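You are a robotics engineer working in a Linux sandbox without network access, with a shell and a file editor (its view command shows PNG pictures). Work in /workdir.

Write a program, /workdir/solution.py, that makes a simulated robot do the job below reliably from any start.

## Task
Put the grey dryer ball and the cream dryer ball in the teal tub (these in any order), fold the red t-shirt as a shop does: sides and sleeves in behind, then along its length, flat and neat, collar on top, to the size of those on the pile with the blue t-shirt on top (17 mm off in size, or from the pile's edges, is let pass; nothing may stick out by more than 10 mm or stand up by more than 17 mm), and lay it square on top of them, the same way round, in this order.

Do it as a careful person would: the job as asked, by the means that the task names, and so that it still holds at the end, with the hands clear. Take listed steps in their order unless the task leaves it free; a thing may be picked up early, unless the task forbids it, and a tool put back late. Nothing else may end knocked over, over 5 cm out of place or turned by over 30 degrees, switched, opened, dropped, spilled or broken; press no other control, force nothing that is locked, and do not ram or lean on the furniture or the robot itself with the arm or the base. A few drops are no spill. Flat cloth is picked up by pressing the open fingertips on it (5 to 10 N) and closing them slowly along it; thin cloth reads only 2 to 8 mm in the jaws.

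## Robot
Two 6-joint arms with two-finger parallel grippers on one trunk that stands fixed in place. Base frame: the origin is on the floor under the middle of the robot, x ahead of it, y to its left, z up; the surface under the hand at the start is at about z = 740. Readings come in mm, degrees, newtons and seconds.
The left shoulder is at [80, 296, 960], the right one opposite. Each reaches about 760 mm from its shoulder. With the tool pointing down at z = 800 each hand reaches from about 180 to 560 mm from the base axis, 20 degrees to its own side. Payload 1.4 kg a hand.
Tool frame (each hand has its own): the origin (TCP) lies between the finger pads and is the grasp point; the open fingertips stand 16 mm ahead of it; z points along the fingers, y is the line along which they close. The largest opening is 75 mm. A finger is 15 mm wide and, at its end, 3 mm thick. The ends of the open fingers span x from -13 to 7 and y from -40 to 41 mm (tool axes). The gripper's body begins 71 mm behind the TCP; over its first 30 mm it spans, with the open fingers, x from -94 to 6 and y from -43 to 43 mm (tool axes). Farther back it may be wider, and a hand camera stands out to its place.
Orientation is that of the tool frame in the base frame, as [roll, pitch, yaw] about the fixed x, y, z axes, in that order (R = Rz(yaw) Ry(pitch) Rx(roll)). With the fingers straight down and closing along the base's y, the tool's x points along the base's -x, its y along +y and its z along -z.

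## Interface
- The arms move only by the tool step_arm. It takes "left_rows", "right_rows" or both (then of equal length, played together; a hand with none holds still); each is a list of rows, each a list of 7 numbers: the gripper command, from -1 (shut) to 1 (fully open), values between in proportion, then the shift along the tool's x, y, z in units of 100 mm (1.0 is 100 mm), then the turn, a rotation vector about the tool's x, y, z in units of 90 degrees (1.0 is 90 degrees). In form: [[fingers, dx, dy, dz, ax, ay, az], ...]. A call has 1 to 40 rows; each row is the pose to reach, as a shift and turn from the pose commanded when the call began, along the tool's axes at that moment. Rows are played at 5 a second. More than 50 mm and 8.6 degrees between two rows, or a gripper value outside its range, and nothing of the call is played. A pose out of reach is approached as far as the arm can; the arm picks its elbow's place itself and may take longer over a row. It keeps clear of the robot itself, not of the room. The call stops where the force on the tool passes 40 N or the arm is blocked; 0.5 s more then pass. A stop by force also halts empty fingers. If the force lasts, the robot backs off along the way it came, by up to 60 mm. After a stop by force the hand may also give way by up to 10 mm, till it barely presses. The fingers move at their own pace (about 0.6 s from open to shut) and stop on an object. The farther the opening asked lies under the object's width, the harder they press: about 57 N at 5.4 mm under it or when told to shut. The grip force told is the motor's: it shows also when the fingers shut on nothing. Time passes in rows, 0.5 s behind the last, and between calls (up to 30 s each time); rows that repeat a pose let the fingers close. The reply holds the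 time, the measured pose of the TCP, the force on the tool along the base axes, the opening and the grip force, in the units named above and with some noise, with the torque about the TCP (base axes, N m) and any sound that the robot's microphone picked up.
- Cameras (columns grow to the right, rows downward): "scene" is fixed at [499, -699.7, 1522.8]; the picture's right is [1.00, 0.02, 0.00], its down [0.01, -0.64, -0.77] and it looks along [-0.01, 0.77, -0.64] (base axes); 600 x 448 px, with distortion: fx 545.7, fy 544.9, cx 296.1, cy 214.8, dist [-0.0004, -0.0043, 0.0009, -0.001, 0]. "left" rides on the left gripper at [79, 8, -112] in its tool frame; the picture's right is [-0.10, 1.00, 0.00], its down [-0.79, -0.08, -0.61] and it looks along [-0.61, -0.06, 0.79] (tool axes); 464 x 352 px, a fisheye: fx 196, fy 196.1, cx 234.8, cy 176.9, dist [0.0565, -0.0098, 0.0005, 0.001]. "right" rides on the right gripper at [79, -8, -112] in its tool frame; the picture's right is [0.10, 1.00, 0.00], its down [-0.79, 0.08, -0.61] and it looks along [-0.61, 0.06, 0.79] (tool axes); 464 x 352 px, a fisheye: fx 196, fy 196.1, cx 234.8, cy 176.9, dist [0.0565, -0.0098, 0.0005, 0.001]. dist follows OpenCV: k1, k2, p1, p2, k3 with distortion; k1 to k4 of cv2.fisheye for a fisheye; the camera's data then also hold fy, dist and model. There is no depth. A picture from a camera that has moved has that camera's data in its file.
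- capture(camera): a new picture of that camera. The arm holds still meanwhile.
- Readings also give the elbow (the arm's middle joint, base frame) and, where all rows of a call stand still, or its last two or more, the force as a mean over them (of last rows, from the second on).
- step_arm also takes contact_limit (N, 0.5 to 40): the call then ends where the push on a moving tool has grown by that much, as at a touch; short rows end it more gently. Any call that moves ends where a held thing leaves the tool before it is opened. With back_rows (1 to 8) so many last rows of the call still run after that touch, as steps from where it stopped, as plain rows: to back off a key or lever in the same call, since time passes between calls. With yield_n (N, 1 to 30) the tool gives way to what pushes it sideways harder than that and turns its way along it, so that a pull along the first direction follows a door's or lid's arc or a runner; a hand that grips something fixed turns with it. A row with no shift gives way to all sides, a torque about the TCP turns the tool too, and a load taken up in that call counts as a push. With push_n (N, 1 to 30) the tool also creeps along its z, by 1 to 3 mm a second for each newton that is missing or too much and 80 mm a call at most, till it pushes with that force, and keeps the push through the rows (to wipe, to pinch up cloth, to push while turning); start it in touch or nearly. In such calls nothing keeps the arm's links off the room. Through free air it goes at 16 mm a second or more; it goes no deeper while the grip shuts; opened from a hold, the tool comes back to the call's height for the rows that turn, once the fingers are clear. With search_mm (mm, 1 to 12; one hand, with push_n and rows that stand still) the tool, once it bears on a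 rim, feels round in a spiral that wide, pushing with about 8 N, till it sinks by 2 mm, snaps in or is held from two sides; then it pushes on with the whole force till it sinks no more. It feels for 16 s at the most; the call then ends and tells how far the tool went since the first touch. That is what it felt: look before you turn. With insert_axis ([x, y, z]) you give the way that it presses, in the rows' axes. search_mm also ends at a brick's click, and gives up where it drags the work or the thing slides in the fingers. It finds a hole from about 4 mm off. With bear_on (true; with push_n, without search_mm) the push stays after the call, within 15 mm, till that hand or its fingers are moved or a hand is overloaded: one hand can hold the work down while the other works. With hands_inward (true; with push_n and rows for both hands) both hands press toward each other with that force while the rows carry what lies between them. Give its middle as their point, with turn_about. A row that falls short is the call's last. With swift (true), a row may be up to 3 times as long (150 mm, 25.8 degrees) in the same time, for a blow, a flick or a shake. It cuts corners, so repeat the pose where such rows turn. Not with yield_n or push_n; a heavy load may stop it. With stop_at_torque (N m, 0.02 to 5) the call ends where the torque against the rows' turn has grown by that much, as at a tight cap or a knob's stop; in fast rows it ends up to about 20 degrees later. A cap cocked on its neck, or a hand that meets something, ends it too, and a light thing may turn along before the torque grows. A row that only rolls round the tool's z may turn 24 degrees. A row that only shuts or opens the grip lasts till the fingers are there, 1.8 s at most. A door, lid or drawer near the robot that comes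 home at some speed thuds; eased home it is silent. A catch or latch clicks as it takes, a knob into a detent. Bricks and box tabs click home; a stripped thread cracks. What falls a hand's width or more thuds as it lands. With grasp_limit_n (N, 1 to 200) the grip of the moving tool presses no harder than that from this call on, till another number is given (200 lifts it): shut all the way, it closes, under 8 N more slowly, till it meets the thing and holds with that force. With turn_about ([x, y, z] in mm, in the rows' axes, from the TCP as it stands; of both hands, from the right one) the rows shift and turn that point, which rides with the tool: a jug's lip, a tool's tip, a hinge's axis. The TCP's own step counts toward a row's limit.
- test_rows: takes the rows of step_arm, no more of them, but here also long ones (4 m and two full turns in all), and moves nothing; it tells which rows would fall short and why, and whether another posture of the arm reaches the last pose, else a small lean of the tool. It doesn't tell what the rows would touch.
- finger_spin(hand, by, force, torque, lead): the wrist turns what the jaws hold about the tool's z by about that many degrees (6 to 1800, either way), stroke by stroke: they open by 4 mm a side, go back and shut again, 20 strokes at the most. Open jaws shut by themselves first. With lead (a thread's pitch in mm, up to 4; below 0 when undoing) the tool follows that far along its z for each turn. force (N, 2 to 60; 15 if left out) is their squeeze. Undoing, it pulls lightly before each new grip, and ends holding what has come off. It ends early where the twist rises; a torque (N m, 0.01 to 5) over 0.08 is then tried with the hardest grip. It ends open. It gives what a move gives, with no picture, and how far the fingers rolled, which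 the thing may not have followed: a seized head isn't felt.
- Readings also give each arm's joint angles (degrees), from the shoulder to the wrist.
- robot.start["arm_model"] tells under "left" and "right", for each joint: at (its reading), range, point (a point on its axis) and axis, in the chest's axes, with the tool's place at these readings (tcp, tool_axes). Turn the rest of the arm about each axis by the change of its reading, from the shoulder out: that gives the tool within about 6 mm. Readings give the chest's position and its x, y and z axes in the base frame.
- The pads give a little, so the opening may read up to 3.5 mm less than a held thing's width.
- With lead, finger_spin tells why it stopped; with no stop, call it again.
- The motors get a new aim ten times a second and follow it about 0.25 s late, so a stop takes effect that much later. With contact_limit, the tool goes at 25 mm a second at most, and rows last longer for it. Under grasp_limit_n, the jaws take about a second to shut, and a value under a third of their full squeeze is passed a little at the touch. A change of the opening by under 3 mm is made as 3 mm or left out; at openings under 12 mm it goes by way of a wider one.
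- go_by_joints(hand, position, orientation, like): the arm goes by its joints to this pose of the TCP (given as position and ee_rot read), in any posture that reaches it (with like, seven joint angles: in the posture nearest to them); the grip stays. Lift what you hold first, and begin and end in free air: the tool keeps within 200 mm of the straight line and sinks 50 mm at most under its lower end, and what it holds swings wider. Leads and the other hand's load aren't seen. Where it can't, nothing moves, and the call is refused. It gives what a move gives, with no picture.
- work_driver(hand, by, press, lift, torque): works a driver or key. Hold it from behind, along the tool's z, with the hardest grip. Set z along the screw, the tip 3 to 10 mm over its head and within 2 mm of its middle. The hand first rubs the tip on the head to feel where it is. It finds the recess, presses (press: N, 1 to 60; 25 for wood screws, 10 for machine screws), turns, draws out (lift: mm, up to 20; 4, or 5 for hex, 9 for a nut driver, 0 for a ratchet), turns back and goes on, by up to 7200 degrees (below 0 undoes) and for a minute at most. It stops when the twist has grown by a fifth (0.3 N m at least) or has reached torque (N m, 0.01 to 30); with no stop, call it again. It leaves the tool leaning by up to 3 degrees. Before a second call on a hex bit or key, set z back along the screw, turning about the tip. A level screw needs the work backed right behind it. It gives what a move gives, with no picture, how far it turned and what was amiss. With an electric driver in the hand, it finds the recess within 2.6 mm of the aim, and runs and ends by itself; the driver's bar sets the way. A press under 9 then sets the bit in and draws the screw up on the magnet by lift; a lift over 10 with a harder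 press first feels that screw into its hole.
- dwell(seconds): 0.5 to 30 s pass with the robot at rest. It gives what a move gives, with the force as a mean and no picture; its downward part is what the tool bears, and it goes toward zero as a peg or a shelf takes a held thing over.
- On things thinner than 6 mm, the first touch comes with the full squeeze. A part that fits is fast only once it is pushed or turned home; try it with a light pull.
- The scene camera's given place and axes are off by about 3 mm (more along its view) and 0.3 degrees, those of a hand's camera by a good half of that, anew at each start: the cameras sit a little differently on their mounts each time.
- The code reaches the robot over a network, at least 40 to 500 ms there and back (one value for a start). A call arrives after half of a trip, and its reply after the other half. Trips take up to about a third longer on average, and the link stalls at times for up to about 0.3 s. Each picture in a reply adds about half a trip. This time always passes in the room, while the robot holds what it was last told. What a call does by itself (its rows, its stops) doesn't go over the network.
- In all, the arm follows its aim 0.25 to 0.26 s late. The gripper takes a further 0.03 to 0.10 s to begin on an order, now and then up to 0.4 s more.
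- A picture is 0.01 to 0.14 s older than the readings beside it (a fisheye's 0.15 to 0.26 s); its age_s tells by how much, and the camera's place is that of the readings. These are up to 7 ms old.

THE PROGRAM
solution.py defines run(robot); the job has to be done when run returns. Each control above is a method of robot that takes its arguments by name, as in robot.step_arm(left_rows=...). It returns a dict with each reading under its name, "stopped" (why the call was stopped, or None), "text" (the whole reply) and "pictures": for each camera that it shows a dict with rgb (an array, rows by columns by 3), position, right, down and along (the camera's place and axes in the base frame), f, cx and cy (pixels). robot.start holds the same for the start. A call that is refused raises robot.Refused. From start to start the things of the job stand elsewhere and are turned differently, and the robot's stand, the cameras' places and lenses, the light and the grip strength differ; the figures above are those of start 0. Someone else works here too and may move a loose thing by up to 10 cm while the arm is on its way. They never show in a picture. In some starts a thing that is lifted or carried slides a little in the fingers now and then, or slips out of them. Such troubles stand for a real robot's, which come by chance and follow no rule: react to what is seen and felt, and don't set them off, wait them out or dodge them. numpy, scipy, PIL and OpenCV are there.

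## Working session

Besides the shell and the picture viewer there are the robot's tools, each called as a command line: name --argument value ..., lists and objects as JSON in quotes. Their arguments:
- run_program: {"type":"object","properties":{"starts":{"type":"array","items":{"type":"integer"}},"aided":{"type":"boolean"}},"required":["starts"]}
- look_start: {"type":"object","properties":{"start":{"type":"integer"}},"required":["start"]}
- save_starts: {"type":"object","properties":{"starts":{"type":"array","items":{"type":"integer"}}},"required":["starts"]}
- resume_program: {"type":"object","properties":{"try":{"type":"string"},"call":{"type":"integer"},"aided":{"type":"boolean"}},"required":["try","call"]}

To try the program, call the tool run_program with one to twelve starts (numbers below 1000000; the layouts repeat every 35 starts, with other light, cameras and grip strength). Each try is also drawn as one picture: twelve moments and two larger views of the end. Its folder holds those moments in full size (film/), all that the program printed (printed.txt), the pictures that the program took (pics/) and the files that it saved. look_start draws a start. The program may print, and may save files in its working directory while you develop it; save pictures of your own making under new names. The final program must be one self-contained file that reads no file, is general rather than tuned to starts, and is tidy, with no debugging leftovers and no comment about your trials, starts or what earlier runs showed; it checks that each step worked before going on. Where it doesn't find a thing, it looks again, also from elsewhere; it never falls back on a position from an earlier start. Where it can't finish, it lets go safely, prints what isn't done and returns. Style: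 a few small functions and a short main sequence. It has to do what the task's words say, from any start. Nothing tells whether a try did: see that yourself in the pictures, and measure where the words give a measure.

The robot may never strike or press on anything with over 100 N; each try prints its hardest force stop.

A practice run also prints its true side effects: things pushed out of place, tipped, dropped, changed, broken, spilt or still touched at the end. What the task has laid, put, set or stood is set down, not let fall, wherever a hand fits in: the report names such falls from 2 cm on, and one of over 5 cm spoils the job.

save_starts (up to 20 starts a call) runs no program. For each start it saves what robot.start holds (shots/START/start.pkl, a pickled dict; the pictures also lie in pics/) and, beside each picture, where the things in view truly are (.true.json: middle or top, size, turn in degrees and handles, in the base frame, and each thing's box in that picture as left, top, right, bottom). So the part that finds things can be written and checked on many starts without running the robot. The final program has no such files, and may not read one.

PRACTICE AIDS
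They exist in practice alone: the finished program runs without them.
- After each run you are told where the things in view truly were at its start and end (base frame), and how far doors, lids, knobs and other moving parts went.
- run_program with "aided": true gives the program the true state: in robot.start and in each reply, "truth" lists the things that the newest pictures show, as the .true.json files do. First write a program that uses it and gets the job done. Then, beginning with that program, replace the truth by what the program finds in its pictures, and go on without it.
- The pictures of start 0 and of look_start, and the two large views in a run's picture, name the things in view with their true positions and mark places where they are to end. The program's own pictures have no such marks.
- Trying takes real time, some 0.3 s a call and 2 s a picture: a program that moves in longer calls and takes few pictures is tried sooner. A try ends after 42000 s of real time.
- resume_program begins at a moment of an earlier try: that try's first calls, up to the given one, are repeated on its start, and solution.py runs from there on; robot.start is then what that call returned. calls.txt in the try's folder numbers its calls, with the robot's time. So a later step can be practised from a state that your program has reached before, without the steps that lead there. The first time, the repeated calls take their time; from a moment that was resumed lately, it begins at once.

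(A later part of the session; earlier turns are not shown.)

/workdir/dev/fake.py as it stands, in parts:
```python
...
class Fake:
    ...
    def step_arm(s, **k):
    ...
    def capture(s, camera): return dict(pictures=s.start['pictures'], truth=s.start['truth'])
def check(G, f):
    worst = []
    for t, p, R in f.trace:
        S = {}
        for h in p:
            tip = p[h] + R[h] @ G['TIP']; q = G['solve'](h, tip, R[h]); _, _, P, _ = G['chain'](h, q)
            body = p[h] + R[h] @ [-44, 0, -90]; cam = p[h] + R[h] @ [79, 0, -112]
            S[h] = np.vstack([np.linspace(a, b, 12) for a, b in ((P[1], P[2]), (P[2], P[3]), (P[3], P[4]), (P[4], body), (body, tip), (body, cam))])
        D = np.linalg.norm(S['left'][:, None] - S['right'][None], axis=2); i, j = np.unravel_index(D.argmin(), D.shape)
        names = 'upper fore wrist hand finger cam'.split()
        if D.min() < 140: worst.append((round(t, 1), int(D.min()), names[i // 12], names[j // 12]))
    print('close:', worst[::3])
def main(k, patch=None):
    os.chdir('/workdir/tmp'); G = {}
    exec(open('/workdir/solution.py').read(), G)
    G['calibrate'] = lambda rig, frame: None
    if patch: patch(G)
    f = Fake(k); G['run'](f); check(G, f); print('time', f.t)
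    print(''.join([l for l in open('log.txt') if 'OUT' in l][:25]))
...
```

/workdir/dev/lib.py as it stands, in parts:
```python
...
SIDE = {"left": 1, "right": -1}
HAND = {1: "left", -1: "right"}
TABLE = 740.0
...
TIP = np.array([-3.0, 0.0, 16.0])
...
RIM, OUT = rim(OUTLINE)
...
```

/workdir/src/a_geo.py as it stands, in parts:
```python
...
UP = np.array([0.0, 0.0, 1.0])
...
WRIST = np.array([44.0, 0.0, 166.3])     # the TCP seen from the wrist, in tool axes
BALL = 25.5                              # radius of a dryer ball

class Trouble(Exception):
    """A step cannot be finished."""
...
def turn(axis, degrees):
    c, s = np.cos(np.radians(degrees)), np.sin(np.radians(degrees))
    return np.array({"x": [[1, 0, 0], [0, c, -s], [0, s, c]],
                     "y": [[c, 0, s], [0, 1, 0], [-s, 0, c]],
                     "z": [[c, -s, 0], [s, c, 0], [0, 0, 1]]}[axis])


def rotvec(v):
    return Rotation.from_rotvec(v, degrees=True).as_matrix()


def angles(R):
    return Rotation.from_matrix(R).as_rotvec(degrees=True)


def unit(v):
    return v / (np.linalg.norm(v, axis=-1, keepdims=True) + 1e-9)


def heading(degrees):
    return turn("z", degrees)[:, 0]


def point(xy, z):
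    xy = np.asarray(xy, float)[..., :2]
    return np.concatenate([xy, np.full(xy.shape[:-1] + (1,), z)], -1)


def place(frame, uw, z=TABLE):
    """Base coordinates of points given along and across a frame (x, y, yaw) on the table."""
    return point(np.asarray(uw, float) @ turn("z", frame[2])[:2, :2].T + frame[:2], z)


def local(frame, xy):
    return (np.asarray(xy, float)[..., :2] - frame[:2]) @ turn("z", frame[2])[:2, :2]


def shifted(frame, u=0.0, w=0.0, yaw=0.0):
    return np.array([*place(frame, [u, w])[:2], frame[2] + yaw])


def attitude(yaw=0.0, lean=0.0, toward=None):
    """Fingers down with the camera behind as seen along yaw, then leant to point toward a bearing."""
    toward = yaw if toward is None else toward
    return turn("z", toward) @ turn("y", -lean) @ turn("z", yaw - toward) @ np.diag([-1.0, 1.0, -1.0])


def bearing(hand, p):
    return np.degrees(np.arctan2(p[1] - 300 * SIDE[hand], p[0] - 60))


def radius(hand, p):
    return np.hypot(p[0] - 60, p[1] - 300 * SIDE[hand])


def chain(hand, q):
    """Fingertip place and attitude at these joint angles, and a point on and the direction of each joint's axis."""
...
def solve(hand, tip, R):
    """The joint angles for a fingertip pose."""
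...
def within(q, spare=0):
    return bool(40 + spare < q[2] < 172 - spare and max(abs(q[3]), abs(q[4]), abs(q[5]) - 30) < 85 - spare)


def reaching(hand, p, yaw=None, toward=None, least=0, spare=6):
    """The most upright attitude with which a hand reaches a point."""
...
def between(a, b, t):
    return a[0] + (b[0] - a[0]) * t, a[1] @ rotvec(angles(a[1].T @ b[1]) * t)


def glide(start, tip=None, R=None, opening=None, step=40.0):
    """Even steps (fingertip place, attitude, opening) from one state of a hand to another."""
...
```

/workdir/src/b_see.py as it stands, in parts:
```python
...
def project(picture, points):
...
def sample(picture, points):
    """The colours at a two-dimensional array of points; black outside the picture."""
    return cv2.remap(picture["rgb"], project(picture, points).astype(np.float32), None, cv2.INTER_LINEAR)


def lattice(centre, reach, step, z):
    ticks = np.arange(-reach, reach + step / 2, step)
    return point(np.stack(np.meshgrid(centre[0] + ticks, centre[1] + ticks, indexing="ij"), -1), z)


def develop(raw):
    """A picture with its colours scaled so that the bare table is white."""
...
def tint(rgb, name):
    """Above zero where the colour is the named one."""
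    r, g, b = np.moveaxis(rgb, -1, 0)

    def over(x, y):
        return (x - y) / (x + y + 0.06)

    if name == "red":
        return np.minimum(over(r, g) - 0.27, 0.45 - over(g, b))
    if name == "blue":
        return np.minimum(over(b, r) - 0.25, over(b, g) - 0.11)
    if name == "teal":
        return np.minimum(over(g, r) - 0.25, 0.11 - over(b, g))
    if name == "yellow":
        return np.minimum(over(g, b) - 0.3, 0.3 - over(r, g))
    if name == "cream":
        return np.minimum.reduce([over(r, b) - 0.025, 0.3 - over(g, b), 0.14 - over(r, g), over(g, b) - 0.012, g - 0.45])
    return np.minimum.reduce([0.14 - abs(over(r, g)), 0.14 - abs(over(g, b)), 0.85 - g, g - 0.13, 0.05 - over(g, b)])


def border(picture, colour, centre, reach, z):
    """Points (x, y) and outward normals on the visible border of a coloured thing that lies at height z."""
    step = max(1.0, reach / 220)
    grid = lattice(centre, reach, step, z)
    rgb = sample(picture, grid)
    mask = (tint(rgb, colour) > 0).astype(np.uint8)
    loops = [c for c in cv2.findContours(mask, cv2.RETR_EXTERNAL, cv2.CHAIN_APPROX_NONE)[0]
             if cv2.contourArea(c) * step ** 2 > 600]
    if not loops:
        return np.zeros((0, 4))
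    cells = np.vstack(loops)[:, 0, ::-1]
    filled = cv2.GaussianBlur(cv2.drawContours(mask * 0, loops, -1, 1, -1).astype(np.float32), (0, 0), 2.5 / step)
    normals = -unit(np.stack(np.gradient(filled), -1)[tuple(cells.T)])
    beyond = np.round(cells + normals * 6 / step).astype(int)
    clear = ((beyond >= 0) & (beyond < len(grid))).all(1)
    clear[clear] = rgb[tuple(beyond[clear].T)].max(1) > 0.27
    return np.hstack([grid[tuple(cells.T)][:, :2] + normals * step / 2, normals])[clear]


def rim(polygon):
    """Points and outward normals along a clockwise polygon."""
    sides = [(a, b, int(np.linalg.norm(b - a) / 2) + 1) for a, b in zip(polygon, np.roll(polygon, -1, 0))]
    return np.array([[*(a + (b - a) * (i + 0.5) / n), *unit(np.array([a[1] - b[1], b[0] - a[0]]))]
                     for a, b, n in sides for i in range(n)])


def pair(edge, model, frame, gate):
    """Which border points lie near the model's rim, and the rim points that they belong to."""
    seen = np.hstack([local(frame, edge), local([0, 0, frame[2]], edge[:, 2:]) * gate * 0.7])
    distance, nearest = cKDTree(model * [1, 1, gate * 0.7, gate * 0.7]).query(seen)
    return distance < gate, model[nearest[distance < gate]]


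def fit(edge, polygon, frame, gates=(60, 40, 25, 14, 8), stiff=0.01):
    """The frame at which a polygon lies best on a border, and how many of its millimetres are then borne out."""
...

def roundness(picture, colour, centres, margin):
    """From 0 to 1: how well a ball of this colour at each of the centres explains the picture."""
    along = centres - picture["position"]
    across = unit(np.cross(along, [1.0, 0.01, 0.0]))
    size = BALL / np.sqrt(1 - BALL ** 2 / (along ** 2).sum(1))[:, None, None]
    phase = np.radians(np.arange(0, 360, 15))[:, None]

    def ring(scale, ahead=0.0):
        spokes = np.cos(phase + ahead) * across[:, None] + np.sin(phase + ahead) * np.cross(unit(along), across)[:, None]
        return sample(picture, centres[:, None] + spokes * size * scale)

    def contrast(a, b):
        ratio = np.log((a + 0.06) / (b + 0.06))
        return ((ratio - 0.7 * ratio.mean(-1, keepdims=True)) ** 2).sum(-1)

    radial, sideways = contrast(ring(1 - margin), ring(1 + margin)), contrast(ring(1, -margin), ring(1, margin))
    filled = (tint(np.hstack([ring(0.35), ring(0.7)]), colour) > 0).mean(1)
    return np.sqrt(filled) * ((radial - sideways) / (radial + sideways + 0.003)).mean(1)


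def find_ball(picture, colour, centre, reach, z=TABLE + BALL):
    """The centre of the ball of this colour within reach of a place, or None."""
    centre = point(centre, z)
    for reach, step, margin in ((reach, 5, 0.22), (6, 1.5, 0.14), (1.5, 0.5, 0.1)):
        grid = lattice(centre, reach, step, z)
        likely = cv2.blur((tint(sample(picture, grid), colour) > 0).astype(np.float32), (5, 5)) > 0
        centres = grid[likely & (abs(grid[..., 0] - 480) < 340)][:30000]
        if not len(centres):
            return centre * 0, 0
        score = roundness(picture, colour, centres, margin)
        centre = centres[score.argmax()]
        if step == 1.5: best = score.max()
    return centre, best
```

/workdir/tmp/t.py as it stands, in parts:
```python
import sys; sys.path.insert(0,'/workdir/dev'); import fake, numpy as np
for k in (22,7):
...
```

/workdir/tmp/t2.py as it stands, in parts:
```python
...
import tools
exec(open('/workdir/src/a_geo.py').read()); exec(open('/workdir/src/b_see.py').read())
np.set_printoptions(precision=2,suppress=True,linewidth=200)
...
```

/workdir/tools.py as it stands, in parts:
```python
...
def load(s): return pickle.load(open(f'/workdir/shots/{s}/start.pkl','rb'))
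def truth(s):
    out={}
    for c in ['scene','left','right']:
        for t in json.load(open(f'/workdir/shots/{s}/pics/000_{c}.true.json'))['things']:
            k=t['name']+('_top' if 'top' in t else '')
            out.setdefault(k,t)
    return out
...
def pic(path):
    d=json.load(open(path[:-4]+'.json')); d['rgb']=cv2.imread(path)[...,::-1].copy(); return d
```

View /workdir/v/a.png

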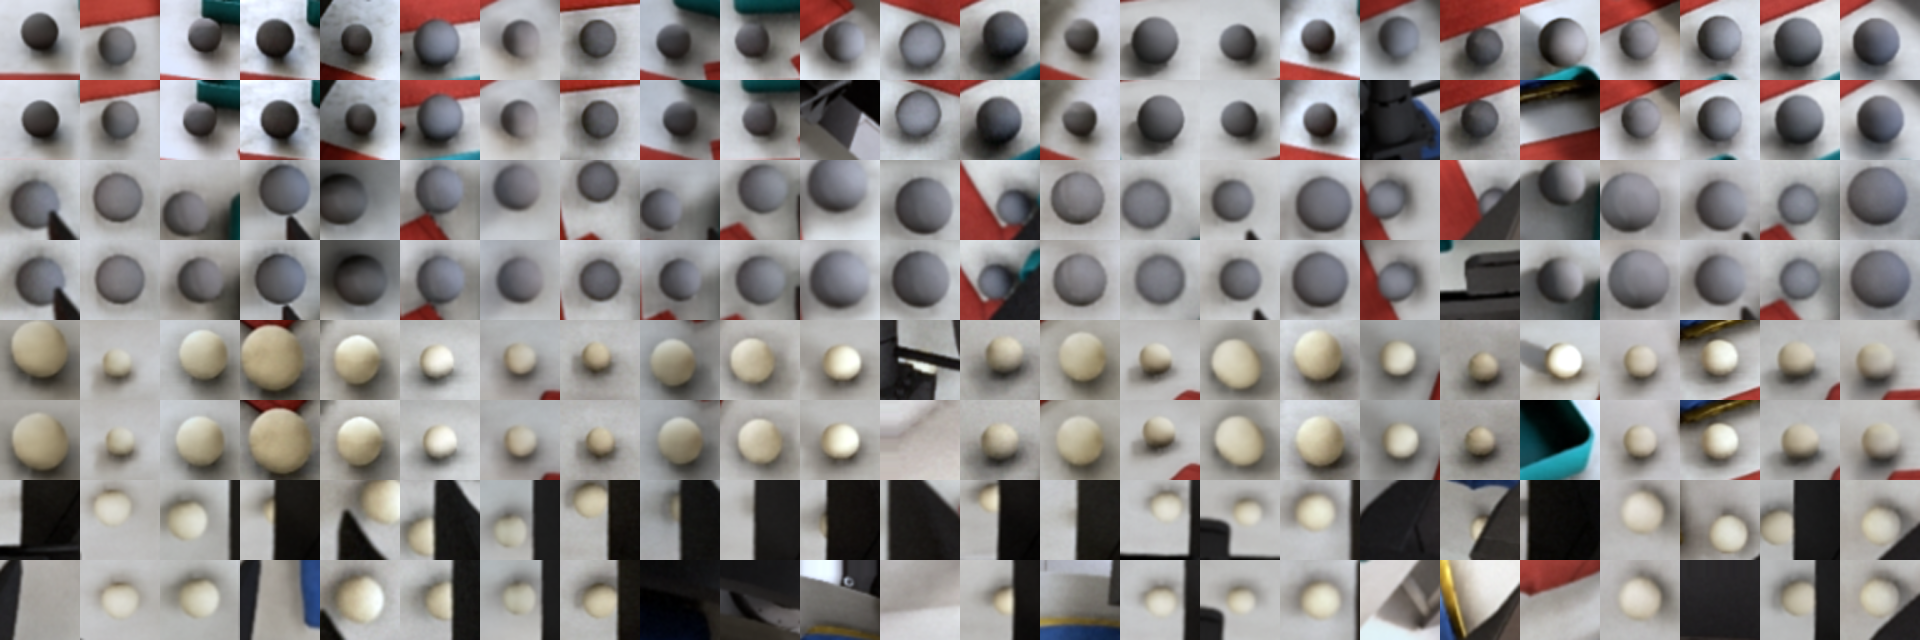

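```bash
cd /workdir/src && python - <<'E'
s=open('b_see.py').read()
i=s.index('    if name == "cream":'); j=s.index('def border')
s=s[:i]+'''    pale = np.minimum(0.15 - abs(over(r, g)), 0.3 - abs(over(g, b)))
    if name == "cream":
        return np.minimum.reduce([pale, g - 0.45, np.maximum(np.minimum(over(r, b) - 0.025, over(g, b) - 0.012), g - 1.12)])
    return np.minimum.reduce([pale, g - 0.13, 1.0 - g, 0.055 - over(g, b)])


'''+s[j:]
i=s.index('def find_ball')
s=s[:i]+'''def find_ball(picture, colour, centre, reach, least=0.5):
    """The centre of the ball of this colour within reach of a place, or None."""
    best = 0
    for reach, step, margin in ((reach, 5, 0.22), (6, 1.5, 0.14), (1.5, 0.5, 0.1)):
        grid = lattice(centre, reach, step, TABLE + BALL)
        likely = cv2.blur((tint(sample(picture, grid), colour) > 0).astype(np.float32), (5, 5)) > 0
        centres = grid[likely & (abs(grid[..., 0] - 480) < 320)][:32000]
        if not len(centres):
            return None
        score = roundness(picture, colour, centres, margin)
        centre, best = centres[score.argmax()], max(best, score.max())
    log("  ball", colour, centre, round(best, 2))  # dev
    return centre if best > least else None


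def oblong(length, width):
    return np.array([[-1, -1], [-1, 1], [1, 1], [1, -1]]) * [length / 2, width / 2]


def find_oblong(picture, colour, size, z, centre, reach):
    """The frame, at its middle, of an oblong thing of this colour and size, or None."""
    edge = border(picture, colour, centre, reach, z)
    if len(edge) < 40:
        return None
    fits = [fit(edge, oblong(*size), [*np.percentile(edge[:, :2], [5, 95], axis=0).mean(0), yaw]) for yaw in (0, 45, 90, -45)]
    frame, support = max(fits, key=lambda f: f[1])
    log("  oblong", colour, frame, support)  # dev
    return np.array([*frame[:2], (frame[2] + 90) % 180 - 90]) if support > 0.5 * sum(size) else None

'''
open('b_see.py','w').write(s)
E
cat > c_arm.py <<'E'

# ---------------------------------------------------------------- arms

STIFFNESS = np.array([80, 80, 80, 10, 10, 10.0])    # of the joints, N m per radian
FRICTION = np.array([0.1, 0.5, 0.33, 0.3, 0, 0.3])  # degrees by which each joint trails its order
PARK = {hand: (np.array([270.0, 450 * side, 960]), attitude(25 * side)) for hand, side in SIDE.items()}


def sag(q):
    return np.array([0, 0, 0, 0.8 * np.cos(np.radians(q[1] + q[2] + q[3] - 90)), 0, 0])


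class Arm:
    """One arm's readings and its calibration: joint offsets, a shift, and its camera's shift and turn."""

    def __init__(self, hand, reply):
        self.hand, self.fix, self.slack, self.opening = hand, np.zeros(15), np.zeros(6), 75.0
        self.read(reply)
        self.settle()

    def read(self, reply):
        R = Rotation.from_euler("xyz", reply[self.hand + "_ee_rot"], degrees=True).as_matrix()
        self.reading = np.array(reply[self.hand + "_position"]) + R @ TIP, R
        self.q, self.width = solve(self.hand, *self.reading), reply[self.hand + "_width"]
        self.force = np.array(reply[self.hand + "_wrist_force"])  # dev

    def settle(self):
        """Take the place where the arm stands as its order and aim."""
        self.order, self.aim = self.reading, self.pose(self.q, self.fix)

    def pose(self, q, fix):
        tip, R = chain(self.hand, q + fix[:6] + sag(q))[:2]
        return tip + fix[6:9], R

    def tip(self):
        return self.pose(self.q, self.fix)[0]

    def motors(self, tip, R):
        q = solve(self.hand, tip - self.fix[6:9], R) - self.fix[:6]
        return q - sag(q)

    def camera(self, picture, fix):
        """A picture of this hand's camera with the camera's calibrated place."""
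        (tip, R), (tip0, R0) = self.pose(picture["q"], fix), chain(self.hand, picture["q"])[:2]
        return dict(picture, position=tip + R @ (R0.T @ (picture["position"] - tip0) + fix[9:12]),
                    axes=picture["axes"] @ (R @ rotvec(fix[12:15]) @ R0.T).T)

    def orders(self, path):
        """What to order so that the fingertips follow a path and push with the forces that it names."""
        last, orders = self.motors(*self.aim), [(*self.order, self.opening)]
        for tip, R, opening, *force in path:
            q = self.motors(tip, R)
            if not within(q, -4): log("  OUT OF RANGE", self.hand, tip, q)  # dev
            self.slack, last = np.clip(self.slack + (q - last) / 0.3, -1, 1), q
            if force:
                tip, _, points, axes = chain(self.hand, q)
                q = q + np.degrees(np.cross(axes, tip - points) @ force[0] / 1000 / STIFFNESS)
            orders.append((*chain(self.hand, q + FRICTION * self.slack)[:2], opening))
        return orders

    def rows(self, orders):
        p0, R0 = self.order
        return [[float(np.clip(opening / 37.5 - 1, -1, 1)), *map(float, R0.T @ (p - R @ TIP - p0 + R0 @ TIP) / 100),
                 *map(float, angles(R0.T @ R) / 90)] for p, R, opening in orders]


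def row_count(a, b):
    return int(max(np.linalg.norm(b[0] - b[1] @ TIP - a[0] + a[1] @ TIP) / 49.5,
                   np.linalg.norm(angles(a[1].T @ b[1])) / 8.3)) + 1


class Rig:
    """Both arms, moved along paths of (fingertip place, attitude, opening[, force])."""

    def __init__(self, robot):
        self.robot = robot
        self.arm = {hand: Arm(hand, robot.start) for hand in SIDE}

    def at(self, hand):
        return (*self.arm[hand].aim, self.arm[hand].opening)

    def play(self, paths, **options):
        """Play the hands' paths together; False if that was stopped or fell short."""
        n = max(map(len, paths.values()))
        coarse = {hand: self.arm[hand].orders(path + path[-1:] * (n - len(path))) for hand, path in paths.items()}
        parts = [max(row_count(v[i], v[i + 1]) for v in coarse.values()) for i in range(n)]
        fine = {hand: [(*between(v[i], v[i + 1], (k + 1) / parts[i]), v[i + 1][2]) for i in range(n) for k in range(parts[i])]
                for hand, v in coarse.items()}
        for i in range(0, sum(parts), 40):
            reply = self.robot.step_arm(**{hand + "_rows": self.arm[hand].rows(v[i:i + 40]) for hand, v in fine.items()}, **options)
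            for arm in self.arm.values():
                arm.read(reply)
            for hand, v in fine.items():
                *self.arm[hand].order, self.arm[hand].opening = v[i:i + 40][-1]
                self.arm[hand].aim = paths[hand][-1][:2]
            trace(self, reply, paths)  # dev
            if reply["stopped"] or "short by" in reply["text"]:
                for hand in paths:
                    self.arm[hand].settle()
                return False
        return True

    def go(self, hand, tip=None, R=None, opening=None, step=40.0, **options):
        return self.play({hand: glide(self.at(hand), tip, R, opening, step)}, **options)

    def travel(self, goals, opening=None, height=835):
        """Bring hands to their poses (place, attitude) by a way above all that stands on the table."""
        paths = {}
        for hand, (tip, R) in goals.items():
            path = [self.at(hand)]
            if np.linalg.norm((tip - path[0][0])[:2]) > 40:
                if path[0][0][2] < height - 10:
                    path += glide(path[-1], drawn_in(hand, point(path[0][0], height), path[0][1]))
                path += glide(path[-1], drawn_in(hand, point(tip, max(tip[2], height)), R), R, opening)
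            paths[hand] = path[1:] + glide(path[-1], tip, R, opening)
        return self.play(paths)

    def park(self, *hands):
        hands = [hand for hand in hands or SIDE if np.linalg.norm(self.at(hand)[0] - PARK[hand][0]) > 20]
        if hands:
            self.travel({hand: PARK[hand] for hand in hands})

    def look(self, camera, calibrated=True):
        reply = self.robot.capture(camera=camera)
        picture = develop(reply["pictures"][camera])
        if camera in SIDE:
            picture["q"] = self.arm[camera].q
            if calibrated:
                picture = self.arm[camera].camera(picture, self.arm[camera].fix)
        keep(self, camera, picture, reply)  # dev
        return picture

    def look_down(self, centre, hand=None, yaw=None, z=930):
        """A picture from above a place, taken by the nearer hand."""
        hand = hand or nearer(centre)
        self.park(HAND[-SIDE[hand]])
        R = attitude(bearing(hand, centre) if yaw is None else yaw)
        self.travel({hand: (drawn_in(hand, point(centre, z), R), R)})
        return self.look(hand)


def nearer(p):
    return "left" if p[1] > 0 else "right"


def drawn_in(hand, p, R):
    """The place nearest to p, at its height and clear of the trunk, that a hand reaches with this attitude."""
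    p = np.array([max(p[0], min(270, p[0] + (p[2] - 780))), p[1], p[2]])
    for _ in range(60):
        if solve(hand, p, R)[2] > 46:
            break
        p = p - 6 * heading(bearing(hand, p))
    return p

E
cat > d_cal.py <<'E'

# ---------------------------------------------------------------- the flat shirt, and calibration on it

# Half of the shirt's outline, along from the hem and across from the middle.
HALF = np.array([[0, 166.5], [263.5, 166.5], [249.5, 205], [338, 262], [348.5, 252.5], [399.5, 165.5],
                 [437, 73.6], [443, 63], [451.5, 54], [440.5, 34], [436, 9]])
PILE = (229.0, 189.0)
PILE_TOP = TABLE + 42
TUB = (160.0, 100.0)
SURVEY = [((300, 200, 930), 0, 0), ((450, 190, 830), 0, -60), ((540, 120, 830), 28, 0), ((540, -20, 830), 40, 0),
          ((400, 20, 830), 15, 70), ((270, -120, 830), 10, 60), ((320, 40, 830), 35, 0), ((330, 330, 880), 5, -70)]
SEARCH = [(350, 150), (500, 300), (330, 400), (450, 520), (480, 100)]


def outline(*folded):
    """The shirt's outline with these sides (1 left, -1 right) folded in."""
    narrow = np.vstack([[[0, PILE[1] / 2], [428.5, PILE[1] / 2]], HALF[6:]])
    left, right = (narrow if side in folded else HALF for side in (1, -1))
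    return np.vstack([left, right[::-1] * [1, -1]])


def search(rig, find, what, first="left"):
    """Look for a thing with the scene camera and then from above, till find returns something for a picture."""
    rig.park()
    found = find(rig.look("scene"))
    for hand in (first, HAND[-SIDE[first]]):
        for x, y in SEARCH:
            if found is None:
                found = find(rig.look_down((x, y * SIDE[hand]), hand, z=970))
    if found is None:
        raise Trouble(f"the {what} was not found")
    return found


def find_flat_shirt(picture):
    edge = border(picture, "red", (480, 0), 480, TABLE + 3)
    if len(edge) < 100:
        return None
    low, high = np.percentile(edge[:, :2], [1, 99], axis=0)
    frame, support = max((fit(edge, outline(), [high[0] - 450, y, 0]) for y in (low[1] + 262, high[1] - 262)), key=lambda f: f[1])
    log("  flat", frame, support)  # dev
    return frame if support > 600 else None


def match_rim(picture, frame):
    """Points of the flat shirt's outline that a picture shows, with their pixels and the border's normals there."""
    edge = border(picture, "red", place(frame, [225, 0]), 340, TABLE + 3)
    if len(edge) < 100:
        return None
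    model = rim(outline())
    near, partners = pair(edge, model, fit(edge, outline(), frame, (60, 40, 25, 18))[0], 18)
    edge = edge[near]
    pixels = project(picture, point(edge, TABLE + 3))
    along = project(picture, point(edge[:, :2] + edge[:, [3, 2]] * [1, -1], TABLE + 3)) - pixels
    return partners, pixels, unit(along)[:, ::-1] * [1, -1]


def calibrate(rig, frame):
    """Find each arm's joint and camera errors from its own pictures of the flat shirt's outline."""
    shots = []
    for hand, side in SIDE.items():
        for p, lean, roll in SURVEY:
            p = np.array(p, float) * [1, side, 1]
            rig.go(hand, p, attitude(bearing(hand, p) + roll * side, lean, bearing(hand, p)))
            shots.append((rig.arm[hand], rig.look(hand, calibrated=False)))
        rig.park(hand)
    return adjust(rig, shots, frame)


def adjust(rig, shots, seen):
    spread = np.array([1, 1, 1, 3, 2.5, 2.5, 6, 6, 6, 1.2, 1.2, 1.2, 0.25, 0.25, 0.25] * 2 + [10, 10, 0.3])
    v = np.zeros(33)

    def fix(v, arm):
        return v[:15] if arm.hand == "left" else v[15:30]

    def misfit(v):
        gaps, priors = [], v.copy()
        for arm, picture, (partners, pixels, normals) in matches:
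            shown = project(arm.camera(picture, fix(v, arm)), place(seen + v[30:], partners[:, :2], TABLE + 3))
            gaps.append(((shown - pixels) * normals).sum(1))
        for arm in rig.arm.values():
            home = solve(arm.hand, [300, 300 * SIDE[arm.hand], 940], attitude())
            fix(priors, arm)[6:9] = arm.pose(home, fix(v, arm))[0] - chain(arm.hand, home)[0]
        gaps = [np.sign(g) * np.sqrt(np.log1p(g * g / scale ** 2) * 12 / len(g)) * scale for g in gaps]
        return np.concatenate(gaps + [priors / spread])

    for scale in (6, 3, 1.5):
        matches = [(arm, picture, match_rim(arm.camera(picture, fix(v, arm)), seen + v[30:])) for arm, picture in shots]
        matches = [(arm, picture, [part[::3] for part in m]) for arm, picture, m in matches if m and len(m[0]) > 90]
        result = least_squares(misfit, v, x_scale=spread, max_nfev=10)
        v = result.x
        log("cal", len(matches), round(result.cost, 1), v[:15], v[15:30], v[30:])  # dev
    for arm in rig.arm.values():
        arm.fix = fix(v, arm)
        arm.aim = arm.pose(solve(arm.hand, *arm.order) - FRICTION * arm.slack, arm.fix)
    return seen + v[30:]

E
cat > 0_dev.py <<'E'
import time, pickle, sys
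import numpy as np
np.set_printoptions(precision=1, suppress=True, linewidth=200)
LOG = open("log.txt", "w")
T0 = time.time()
STATE = dict(n=0, truth={}, tag="", clock=0)
def log(*a): print(*a, file=LOG, flush=True)
def trace(rig, reply, paths):
    STATE["clock"] = reply["clock"]
    tag = "/".join(sys._getframe(i).f_code.co_name for i in (3, 2))
    extra = [l[:220] for l in reply["text"].split("\n") if not l.startswith(("clock", "left_", "right_", "chest", "stops so")) and "joints allow" not in l]
    if extra: log("  TEXT", tag, extra)
    for h in paths:
        a = rig.arm[h]; p, R = a.pose(a.q, a.fix)
        log(f"[{reply['clock']:.1f}|{time.time()-T0:.0f}] {tag} {h[0]} at {p} err {p - a.aim[0]} rot {angles(R @ a.aim[1].T)} F {a.force} w {a.width}")
def keep(rig, camera, picture, reply):
    STATE["n"] += 1
    STATE["truth"].update({t["name"]: t for t in reply.get("truth") or [] if "top" not in t})
    tag = sys._getframe(2).f_code.co_name
    if tag == "look_down": tag = sys._getframe(3).f_code.co_name
    log("  pic", STATE["n"], camera, tag, STATE["tag"])
    pickle.dump(dict(picture, rgb=np.clip(picture["rgb"] * 160, 0, 255).astype(np.uint8), camera=camera, tag=tag, stage=STATE["tag"], truth=dict(STATE["truth"])), open(f"p{STATE['n']:03d}.pkl", "wb"))
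def stage(tag):
    STATE["tag"] = tag; log("==", tag, f"[{STATE['clock']:.1f}|{time.time()-T0:.0f}]")
def report(rig, look=True):
    if look: rig.look("scene")
    t = STATE["truth"].get("red t-shirt", {})
    log("TRUTH", STATE["tag"], {k: v for k, v in t.items() if k not in ("name", "box")})
E
cd /workdir && ls runs/007_start7/pics | head -40 && cat > tmp/t3.py <<'E'
import sys,time,json,glob,os,re; sys.path.insert(0,'/workdir'); os.chdir('/workdir/tmp')
import tools
for f in ('0_dev','a_geo','b_see','c_arm','d_cal'): exec(open(f'/workdir/src/{f}.py').read())
log=print
for d in sorted(glob.glob('/workdir/runs/007*')):
    k=int(d.split('start')[1]); S=tools.load(k)
    class Ro: start=S
    rig=Rig(Ro); shots=[]
    files=sorted(glob.glob(d+'/pics/*_left.png')+glob.glob(d+'/pics/*_right.png'))
    files=[f for f in files if not os.path.basename(f).startswith('000')][:16]
    for f in files:
        h='left' if 'left' in f else 'right'; p=develop(tools.pic(f))
        p0=S['pictures'][h]; a=rig.arm[h]; tip0,R0=a.reading
        A0=np.array([p0['right'],p0['down'],p0['along']]); R=p['axes'].T@A0@R0
        tip=p['position']-R@R0.T@(np.array(p0['position'])-tip0)
        R=Rotation.from_matrix(R).as_matrix(); p['q']=solve(h,tip,R); shots.append((a,p))
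    t=time.time(); fr=find_flat_shirt(develop(S['pictures']['scene']))
    fr=adjust(rig,shots,fr); oc=np.array(tools.truth(k)['red t-shirt']['own_corners'])
    old=eval([l for l in open(d+'/log.txt') if l.startswith('FIX')][0][4:])
    print(k,'frame err',fr-[*oc[:2,:2].mean(0),0],round(time.time()-t,1),'s')
    for h,a in rig.arm.items():
        print('   tipdiff',[a.pose(q,a.fix)[0]-a.pose(q,np.array(old[h]))[0] for q in (solve(h,[250,-100*SIDE[h],745],attitude()),solve(h,[560,200*SIDE[h],745],attitude(0,20)))])
E
python tmp/t3.py
```

```text
000_left.json
000_left.png
000_right.json
000_right.png
000_scene.json
000_scene.png
003_left.json
003_left.png
006_left.json
006_left.png
008_left.json
008_left.png
010_left.json
010_left.png
013_left.json
013_left.png
015_left.json
015_left.png
017_left.json
017_left.png
020_left.json
020_left.png
024_right.json
024_right.png
026_right.json
026_right.png
028_right.json
028_right.png
031_right.json
031_right.png
033_right.json
033_right.png
035_right.json
035_right.png
038_right.json
038_right.png
040_right.json
040_right.png
047_right.json
047_right.png
  flat [222.4 -72.5  -0.1] 1332
cal 16 86.9 [ 0.7 -0.1  1.3  0.  -2.1  2.9  6.1  1.4  5.8  2.5  0.4 -0.4 -0.2 -0.4  0. ] [-0.5  0.4  0.6 -0.8  1.1  4.5 -0.5 -5.   6.5  1.4  1.1 -0.5  0.2 -0.4 -0.1] [ 0.9  2.3 -0. ]
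cal 16 65.1 [ 0.7 -0.   1.2  0.1 -2.2  2.9  5.8  1.6  5.9  2.5  0.4 -0.7 -0.1 -0.4  0. ] [-0.4  0.5  0.4 -0.6  1.1  4.5 -0.5 -5.4  6.7  1.5  1.  -0.3  0.1 -0.4 -0.1] [ 0.7  2.4 -0. ]
cal 16 55.9 [ 0.7 -0.   1.2  0.  -2.2  2.8  5.9  1.9  6.   2.2  0.2 -0.9 -0.1 -0.3  0. ] [-0.4  0.5  0.4 -0.6  1.1  4.4 -0.7 -5.5  6.5  1.5  0.6 -0.4  0.1 -0.3 -0. ] [ 0.7  2.3 -0. ]
21 frame err [-1.4  0.3 -0.1] 7.5 s
   tipdiff [array([-3.3,  2. ,  1. ]), array([-1.6,  1.5,  1.6])]
   tipdiff [array([-2.8,  0.6,  1.4]), array([-1.8, -0.7,  1.7])]
  flat [226.6 -66.6  -0.4] 1470
cal 16 436.6 [ 0.1 -0.1  0.9  0.3 -1.4 -0.1  9.3  6.1  2.4  1.   0.4  0.6 -0.4 -0.5 -0. ] [-0.6  0.9 -0.3  5.8  1.5 -0.1 20.8 -3.7  0.   2.  -1.2 -0.4  0.5 -1.   0.1] [-0.4 -2.1  0.1]
cal 16 86.5 [ 0.2  0.   1.   0.1 -1.4 -0.1  8.2  5.   3.6  0.8  0.3  0.4 -0.4 -0.5 -0. ] [-0.7  0.5  0.1  6.5  1.6 -0.3 27.  -2.3 -1.2  1.  -0.6 -0.8  0.4 -0.5  0. ] [-2.  -3.   0.1]
cal 16 63.5 [ 0.2  0.1  0.9  0.2 -1.4 -0.   7.8  4.7  3.4  0.8  0.2  0.  -0.3 -0.4 -0. ] [-0.7  0.6  0.2  6.3  1.6 -0.3 27.1 -2.3  0.4  0.7 -0.6 -0.7  0.4 -0.5  0. ] [-2.4 -2.9  0.1]
22 frame err [-0.3  1.  -0.3] 7.4 s
   tipdiff [array([-1.6,  1.2,  1.7]), array([0.8, 0.6, 2.3])]
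   tipdiff [array([-0.8,  0.3,  1. ]), array([-1.2, -1. ,  1.4])]
  flat [222.4 -67.6   0.3] 1472
cal 16 159.4 [ 1.2 -0.1  0.6  0.8 -0.7 -3.7  4.2 -0.8 -0.1  1.2  0.  -1.2 -0.1 -0.5 -0. ] [-0.4  0.3  0.4  0.7  0.   0.4  6.4  2.9  2.  -0.4 -0.5 -0.7  0.2 -0.5  0.1] [ 1.5 -2.2 -0.1]
cal 16 87.2 [ 1.2  0.   0.5  0.7 -0.8 -3.6  4.1 -0.7  0.9  1.4  0.3 -1.1 -0.1 -0.5 -0.1] [-0.3  0.4  0.   1.   0.   0.4  6.   2.6  1.3 -0.5 -0.6 -0.7  0.2 -0.5  0.1] [ 1.2 -2.2 -0.1]
cal 16 68.5 [ 1.3  0.   0.6  0.7 -0.9 -3.6  3.8 -0.8  1.2  1.4  0.4 -1.1 -0.1 -0.4 -0.1] [-0.2  0.4  0.4  0.7  0.   0.4  6.6  2.5  3.1 -0.5 -0.7 -0.7  0.1 -0.5  0.1] [ 0.7 -2.3 -0.1]
27 frame err [-1.4  0.6  0.2] 7.0 s
   tipdiff [array([-2.7,  2.5,  2.3]), array([-3.4,  3.2,  2.7])]
   tipdiff [array([-3.2,  0.6,  1.7]), array([-1.2,  1.8,  2. ])]
  flat [229.1 -65.7  -0. ] 1284
cal 16 293.9 [-0.1  0.2  0.1  2.8  0.4  0.9 12.9 -0.5  1.  -0.2 -0.3  0.3 -0.1 -0.6  0. ] [-0.5  0.5  1.5  2.2  0.6 -2.5 18.7  2.9  9.2  3.4 -0.2 -2.1  0.3 -0.5 -0. ] [-3.9 -5.4  0. ]
cal 16 128.6 [-0.1  0.2  0.3  2.8  0.3  0.9 14.1 -0.9  2.1  0.4 -0.6 -0.2 -0.2 -0.5  0.1] [-0.4  0.9  0.2  3.2  0.5 -2.5 16.9  3.1  7.   3.3 -0.3 -1.6  0.3 -0.5 -0. ] [-4.8 -4.8  0. ]
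cal 16 94.2 [-0.1  0.4  0.1  2.8  0.4  0.8 13.  -0.4  2.8  0.6 -0.3 -0.3 -0.2 -0.5  0. ] [-0.4  1.   0.2  3.1  0.5 -2.5 16.9  2.4  7.9  2.9 -0.2 -1.4  0.2 -0.5 -0. ] [-4.9 -4.4  0. ]
30 frame err [-0.3  0.4  0. ] 6.0 s
   tipdiff [array([-2.3,  0.8,  1.7]), array([-2.1,  0.9,  2.2])]
   tipdiff [array([-2.1,  0.2,  1. ]), array([-0.7, -0.6,  1.3])]
  flat [223.7  81.2  -0.5] 1450
cal 16 167.5 [-0.3  0.1  0.8 -1.   0.9  3.3  0.3 -2.5  6.   0.4  0.8 -0.2 -0.4 -0.4 -0. ] [-0.9  0.6  0.3  2.5  2.8 -1.6 12.4 -5.4  1.6 -0.3  0.2  1.  -0.1 -0.7 -0. ] [-0.1 -1.3  0.1]
cal 16 99.3 [-0.4 -0.1  0.4 -0.3  1.3  3.2  0.4 -3.5  3.   1.4  0.5 -0.4 -0.4 -0.6 -0. ] [-1.   0.8  0.3  2.4  2.9 -1.7 12.9 -4.8  3.3  0.   0.3  0.5 -0.1 -0.5 -0. ] [-0.3 -1.   0.1]
cal 16 76.1 [-0.5 -0.1  0.5 -0.4  1.4  3.1 -0.1 -3.5  2.9  0.9  0.6 -0.6 -0.4 -0.6 -0. ] [-1.   1.   0.4  2.2  2.8 -1.6 12.9 -4.9  4.7  0.1  0.4  0.3 -0.1 -0.4 -0.1] [-0.4 -1.   0.1]
34 frame err [-1.2  0.6 -0.4] 6.1 s
   tipdiff [array([-3.8, -0.2,  0.5]), array([-0.6, -1.3,  1.1])]
   tipdiff [array([-2.4, -0.3,  1.6]), array([-3.7, -2.6,  2.2])]
  flat [227.5  76.3  -0. ] 1068
cal 16 348.0 [ -0.1   0.7  -1.8  -1.6   1.1   4.7 -13.9  -4.    0.9   1.3  -0.1  -0.4  -0.3  -0.8   0.1] [ -1.1   1.6  -1.8  -3.1   2.2  -3.7 -21.6  -2.    7.    0.5   0.3  -2.1   0.1  -0.6  -0.1] [-7.1  0.6  0.1]
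cal 16 126.5 [  0.1   0.6  -0.6  -2.9   1.2   4.9 -16.   -6.6   4.4   1.3   0.6  -1.   -0.3  -0.8   0. ] [ -1.3   1.9  -0.4  -4.8   2.3  -3.9 -21.1   0.2  15.5   1.2  -0.2  -1.6   0.1  -0.5  -0. ] [-6.3  0.2  0.1]
cal 16 98.9 [  0.1   0.6  -0.4  -3.1   1.2   4.9 -15.8  -6.9   4.9   1.2   0.4  -1.2  -0.3  -0.7   0. ] [ -1.3   1.8  -0.2  -5.1   2.4  -4.  -21.3   0.4  15.9   1.2   0.   -1.4   0.2  -0.5  -0.1] [-6.3  0.   0.1]
7 frame err [-3.3 -3.1  0. ] 6.2 s
   tipdiff [array([-4.1, -2.8,  0.8]), array([-3.7, -2.5,  1.2])]
   tipdiff [array([-3.6, -4.4,  1. ]), array([-4.2, -4.2,  1.4])]
```

```bash
cd /workdir/src && python - <<'E'
s=open('b_see.py').read()
i=s.index('    pale = np.minimum'); j=s.index('def border')
s=s[:i]+'''    return np.minimum.reduce([0.15 - abs(over(r, g)), 0.22 - abs(over(g, b)), g - 0.13])


'''+s[j:]
s=s.replace('"""Above zero where the colour is the named one."""','"""Above zero where the colour is the named one; "pale" is grey, cream or white."""')
s=s.replace('def roundness(picture, colour, centres, margin):','def roundness(picture, centres, margin):').replace('how well a ball of this colour at','how well a dryer ball at').replace('ring(0.7)]), colour)','ring(0.7)]), "pale")')
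i=s.index('def find_ball'); j=s.index('def oblong')
s=s[:i]+'''def find_ball(picture, centre, reach, admit):
    """The centre of a dryer ball within reach of a place and where admit allows it, or None."""
    best = 0
    for reach, step, margin in ((reach, 5, 0.22), (6, 1.5, 0.14), (1.5, 0.5, 0.1)):
        grid = lattice(centre, reach, step, TABLE + BALL)
        centres = grid[(tint(sample(picture, grid), "pale") > 0) & (abs(grid[..., 0] - 480) < 320) & admit(grid)]
        if not len(centres):
            return None
        score = np.concatenate([roundness(picture, centres[i:i + 8000], margin) for i in range(0, len(centres), 8000)])
        centre, best = centres[score.argmax()], max(best, score.max())
    log("  ball", centre, round(best, 2))  # dev
    return centre if best > 0.5 else None


'''+s[j:]
open('b_see.py','w').write(s)
s=open('d_cal.py').read()
i=s.index('def search'); j=s.index('def find_flat_shirt')
s=s[:i]+'''def views(rig, first):
    """Pictures of the whole table: the scene camera's, then each hand's from several places."""
    rig.park()
    yield rig.look("scene")
    for hand in (first, HAND[-SIDE[first]]):
        for x, y in SEARCH:
            yield rig.look_down((x, y * SIDE[hand]), hand, z=970)


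def locate(rig, what, colour, size, top, hand, near=None):
    """The frame of an oblong thing, measured from right above it."""
    def sightings():
        yield near
        for picture in views(rig, hand):
            yield find_oblong(picture, colour, size, (top + TABLE) / 2, (480, 0), 700)

    for frame in sightings():
        for _ in range(3):
            if frame is not None:
                guess, frame = frame, find_oblong(rig.look_down(frame, hand, -90, z=900), colour, size, top, frame, 260)
                if frame is not None and np.linalg.norm((frame - guess)[:2]) < 35:
                    return frame
    raise Trouble(f"the {what} was not found")


'''+s[j:]
open('d_cal.py','w').write(s)
E
cat > e_ball.py <<'E'

# ---------------------------------------------------------------- the dryer balls

def gap(p, frame, size):
    """How far points lie outside an oblong; below zero inside it."""
    beyond = abs(local(frame, p)) - np.array(size) / 2
    return np.linalg.norm(np.maximum(beyond, 0), axis=-1) + np.minimum(beyond.max(-1), 0)


def room(p, tub, pile):
    return np.minimum(gap(p, tub, TUB), gap(p, pile, PILE))


def ball_attitude(hand, p, tub, pile):
    """An attitude for taking a ball that keeps the open fingers off the tub and the pile."""
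    def merit(roll):
        R = reaching(hand, p + 45 * UP, bearing(hand, p) + roll)
        clearance = min(room(p + R[:, 1] * w, tub, pile) for w in (-55, 55))
        return min(clearance, 25) - abs(roll) / 6 - 100 * (not within(solve(hand, p, R), 2) or (p - R[:, 0] * -90)[0] < 130 + abs(roll))

    return reaching(hand, p + 45 * UP, bearing(hand, p) + max((0, 25, -25, 50, -50, 75, -75), key=merit))


def take_ball(rig, hand, p, tub, pile):
    """Take the ball that lies at about p; False if there is none or it is not in the jaws."""
    rig.park(HAND[-SIDE[hand]])
    for _ in range(4):
        R = ball_attitude(hand, p, tub, pile)
        rig.travel({hand: (p - R[:, 2] * 25 + 30 * UP, R)}, 75)
        expected, p = p, find_ball(rig.look(hand), p, 135, lambda at: gap(at, tub, TUB) > 0)
        if p is None:
            return False
        if np.linalg.norm(p - expected) < 15:
            break
    path = glide(rig.at(hand), p - R[:, 2] * 30) + glide((p - R[:, 2] * 30, R, 75), p + R[:, 2] * 11, step=14)
    if rig.play({hand: path + path[-1:]}):
        rig.play({hand: [(*rig.at(hand)[:2], 0)] * 7}, grasp_limit_n=25)
    if 38 < rig.arm[hand].width < 60:
        return True
    release_ball(rig, hand, 75)
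    return False


def release_ball(rig, hand, opening):
    p, R, _ = rig.at(hand)
    rig.play({hand: glide((p, R, rig.arm[hand].width), opening=opening) * 4}, grasp_limit_n=200)
    rig.go(hand, p - R[:, 2] * 30 + 40 * UP, step=20)


def carry_ball(rig, hand, goal, R, tub, pile):
    """Carry the ball, as low as the things on the table allow, to above a place; False if it was lost."""
    start, R0, _ = rig.at(hand)
    path = [(p + UP * (TABLE + BALL + 18 - p[2] + 42 * np.clip((95 - room(p, tub, pile)) / 30, 0, 1)) + Rp[:, 2] * 11, Rp, 0)
            for p, Rp, _ in [(start - R0[:, 2] * 11, R0, 0)] + glide((start - R0[:, 2] * 11, R0, 0), goal, R, step=22)]
    return rig.play({hand: glide(rig.at(hand), path[0][0], step=15) + path[1:]}) and rig.arm[hand].width > 35


def set_ball_down(rig, hand, goal, R):
    rig.go(hand, point(goal + R[:, 2] * 11, rig.at(hand)[0][2]), R, step=15)
    rig.go(hand, goal + R[:, 2] * 11, step=12)
    release_ball(rig, hand, 63)


def fetch_ball(rig, tub, pile):
    """Get a ball from the table into the left hand; the right hand first brings it over where that is needed."""
    relay = np.array([430, 0, TABLE + BALL + 4])
    for picture in views(rig, "right"):
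        p = find_ball(picture, (480, 0), 650, lambda at: room(at, tub, pile) > 10)
        if p is not None and radius("left", p) > max(590, radius("right", p)):
            if not take_ball(rig, "right", p, tub, pile):
                continue
            R = reaching("right", relay + 60 * UP)
            if not carry_ball(rig, "right", relay, R, tub, pile):
                release_ball(rig, "right", 75)
                return False
            set_ball_down(rig, "right", relay, R)
            p = point(relay, TABLE + BALL)
        if p is not None and take_ball(rig, "left", p, tub, pile):
            return True
    return False


def balls_in_tub(picture, tub):
    balls = []
    for _ in range(2):
        p = find_ball(picture, tub, 90, lambda at: np.all(
            [gap(at, tub, TUB) < -12] + [np.linalg.norm(at - ball, axis=-1) > 42 for ball in balls], axis=0))
        if p is not None:
            balls.append(p)
    return balls


def stow_balls(rig, pile):
    """Put both balls in the tub and return the tub's frame."""
    tub = None
    for _ in range(7):
        tub = locate(rig, "teal tub", "teal", TUB, TABLE + 45, "left", tub)
        inside = balls_in_tub(rig.look("left"), tub)
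        if len(inside) == 2:
            return tub
        if not fetch_ball(rig, tub, pile):
            continue
        end = -1 if inside and local(tub, inside[0])[0] > 0 else 1
        for _ in range(3):
            goal = place(tub, [38 * end, 0], TABLE + BALL + 8)
            R = reaching("left", goal + 60 * UP, tub[2])
            held = carry_ball(rig, "left", goal, R, tub, pile)
            expected, tub = tub, find_oblong(rig.look("left"), "teal", TUB, TABLE + 45, tub, 220)
            tub = expected if tub is None else tub
            if not held or np.linalg.norm((tub - expected)[:2]) < 15:
                break
        if held:
            set_ball_down(rig, "left", place(tub, [38 * end, 0], goal[2]), R)
        else:
            release_ball(rig, "left", 75)
    raise Trouble("the two balls are not both in the tub")

E
cat > f_fold.py <<'E'

# ---------------------------------------------------------------- handling cloth

PACKET = oblong(224, PILE[1]) + [112, 0]     # the folded shirt, along from its fold toward the collar


def find_cloth(rig, polygon, frame, z, hand=None, yaw=90):
    """Look from above where the shirt should lie; its frame and its border."""
    centre = place(frame, (polygon.min(0) + polygon.max(0)) / 2)
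    hand = hand or nearer(centre)
    edge = border(rig.look_down(centre, hand, -SIDE[hand] * yaw), "red", centre, 330, z)
    frame, support = fit(edge, polygon, frame)
    log("  cloth", frame, support)  # dev
    report(rig, False)  # dev
    return frame, edge


def slide(rig, frames, presses, thickness=2, force=3.5, step=22):
    """Press open fingertips on the cloth and slide it through a row of frames. presses: hand -> (place on it, yaw)."""
    paths = {}
    for hand, (uw, yaw) in presses.items():
        paths[hand] = []
        for a, b in zip(frames, frames[1:]):
            n = int(max(np.linalg.norm((b - a)[:2]) / step, abs(b[2] - a[2]) / 7.5)) + 1
            about = place(a, uw), place(b, uw)
            for t in np.arange(0 if a is frames[0] else 1, n + 1) / n:
                p = point(about[0] + (about[1] - about[0]) * t, TABLE + thickness)
                R = reaching(hand, p + 25 * UP, yaw + a[2] + (b[2] - a[2]) * t - frames[0][2], spare=2)
                paths[hand].append((p, R, 75, -force * UP + 0.4 * force * (about[1] - about[0]) / (np.linalg.norm(about[1] - about[0]) + 8)))
    rig.park(*[hand for hand in SIDE if hand not in presses] or [None] * 0) if len(presses) == 1 else None
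    rig.travel({hand: (path[0][0] + 50 * UP, path[0][1]) for hand, path in paths.items()}, 75)
    for hand, path in paths.items():
        (p, R, _, _), (q, S, _, _) = path[0], path[-1]
        paths[hand] = ([(p + 18 * UP, R, 75), (p + 3 * UP, R, 75), (p, R, 75, -force * UP)] + path[1:]
                       + [path[-1], (q, S, 75, -force / 2 * UP), (q + 14 * UP, S, 75), (q + 50 * UP, S, 75)])
    return rig.play(paths)


def pinch(rig, polygon, frame, grips, opening, z, floor=TABLE, force=4.5, margin=6):
    """Pinch the cloth's edge. grips: hand -> (place on the edge, bearing outward, attitude).

    Returns for each hand where, in the frame, the cloth in its jaws lay; None if a hand holds nothing."""
    def middle(hand, frame):
        return place(frame, grips[hand][0], floor + 1) + heading(grips[hand][1]) * (margin - opening / 2)

    rig.travel({hand: (middle(hand, frame) + 45 * UP, R) for hand, (_, _, R) in grips.items()}, opening)
    frames, paths, held = {}, {}, {}
    for hand, (uw, _, R) in grips.items():
        edge = border(rig.look(hand), "red", place(frame, uw), 70, z)
        frames[hand], support = fit(edge, polygon, frame, (30, 18, 10, 6), stiff=1) if len(edge) else (frame, 0)
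        log("  local", hand, middle(hand, frames[hand]) - middle(hand, frame), support)  # dev
        if support < 50:
            frames[hand] = frame
        p = middle(hand, frames[hand])
        paths[hand] = [(p + 30 * UP, R, opening), (p + 14 * UP, R, opening), (p + 4 * UP, R, opening), (p, R, opening, -force * UP)]
    rig.play(paths)
    for hand, (_, bearing_out, R) in grips.items():
        p, out = point(rig.arm[hand].tip(), floor + 1), heading(bearing_out)
        held[hand] = local(frames[hand], p - out * opening / 2)
        paths[hand] = [(p - out * opening / 2 * t, R, opening * (1 - t), -force * UP - 2 * out) for t in (0.25, 0.5, 0.75, 1, 1)]
    rig.play(paths)
    log("  held", held)  # dev
    for hand in grips: rig.look(hand)  # dev
    return held if all(rig.arm[hand].width > 0.8 for hand in grips) else None


def arch(y, a, rise):
    """The height of a flap's edge, y before its fold line, that lay a from it."""
    return 8 + rise * (a - np.hypot(y, 12) + 12 * abs(y) / a)


def let_go(state, away, opening=24):
    p, R, _ = state
    low = (p + away * 20 + 10 * UP, R, opening)
    return [(p, R, opening)] * 2 + glide((p, R, opening), low[0], step=12) + glide(low, p + away * 50 + 60 * UP, step=30)


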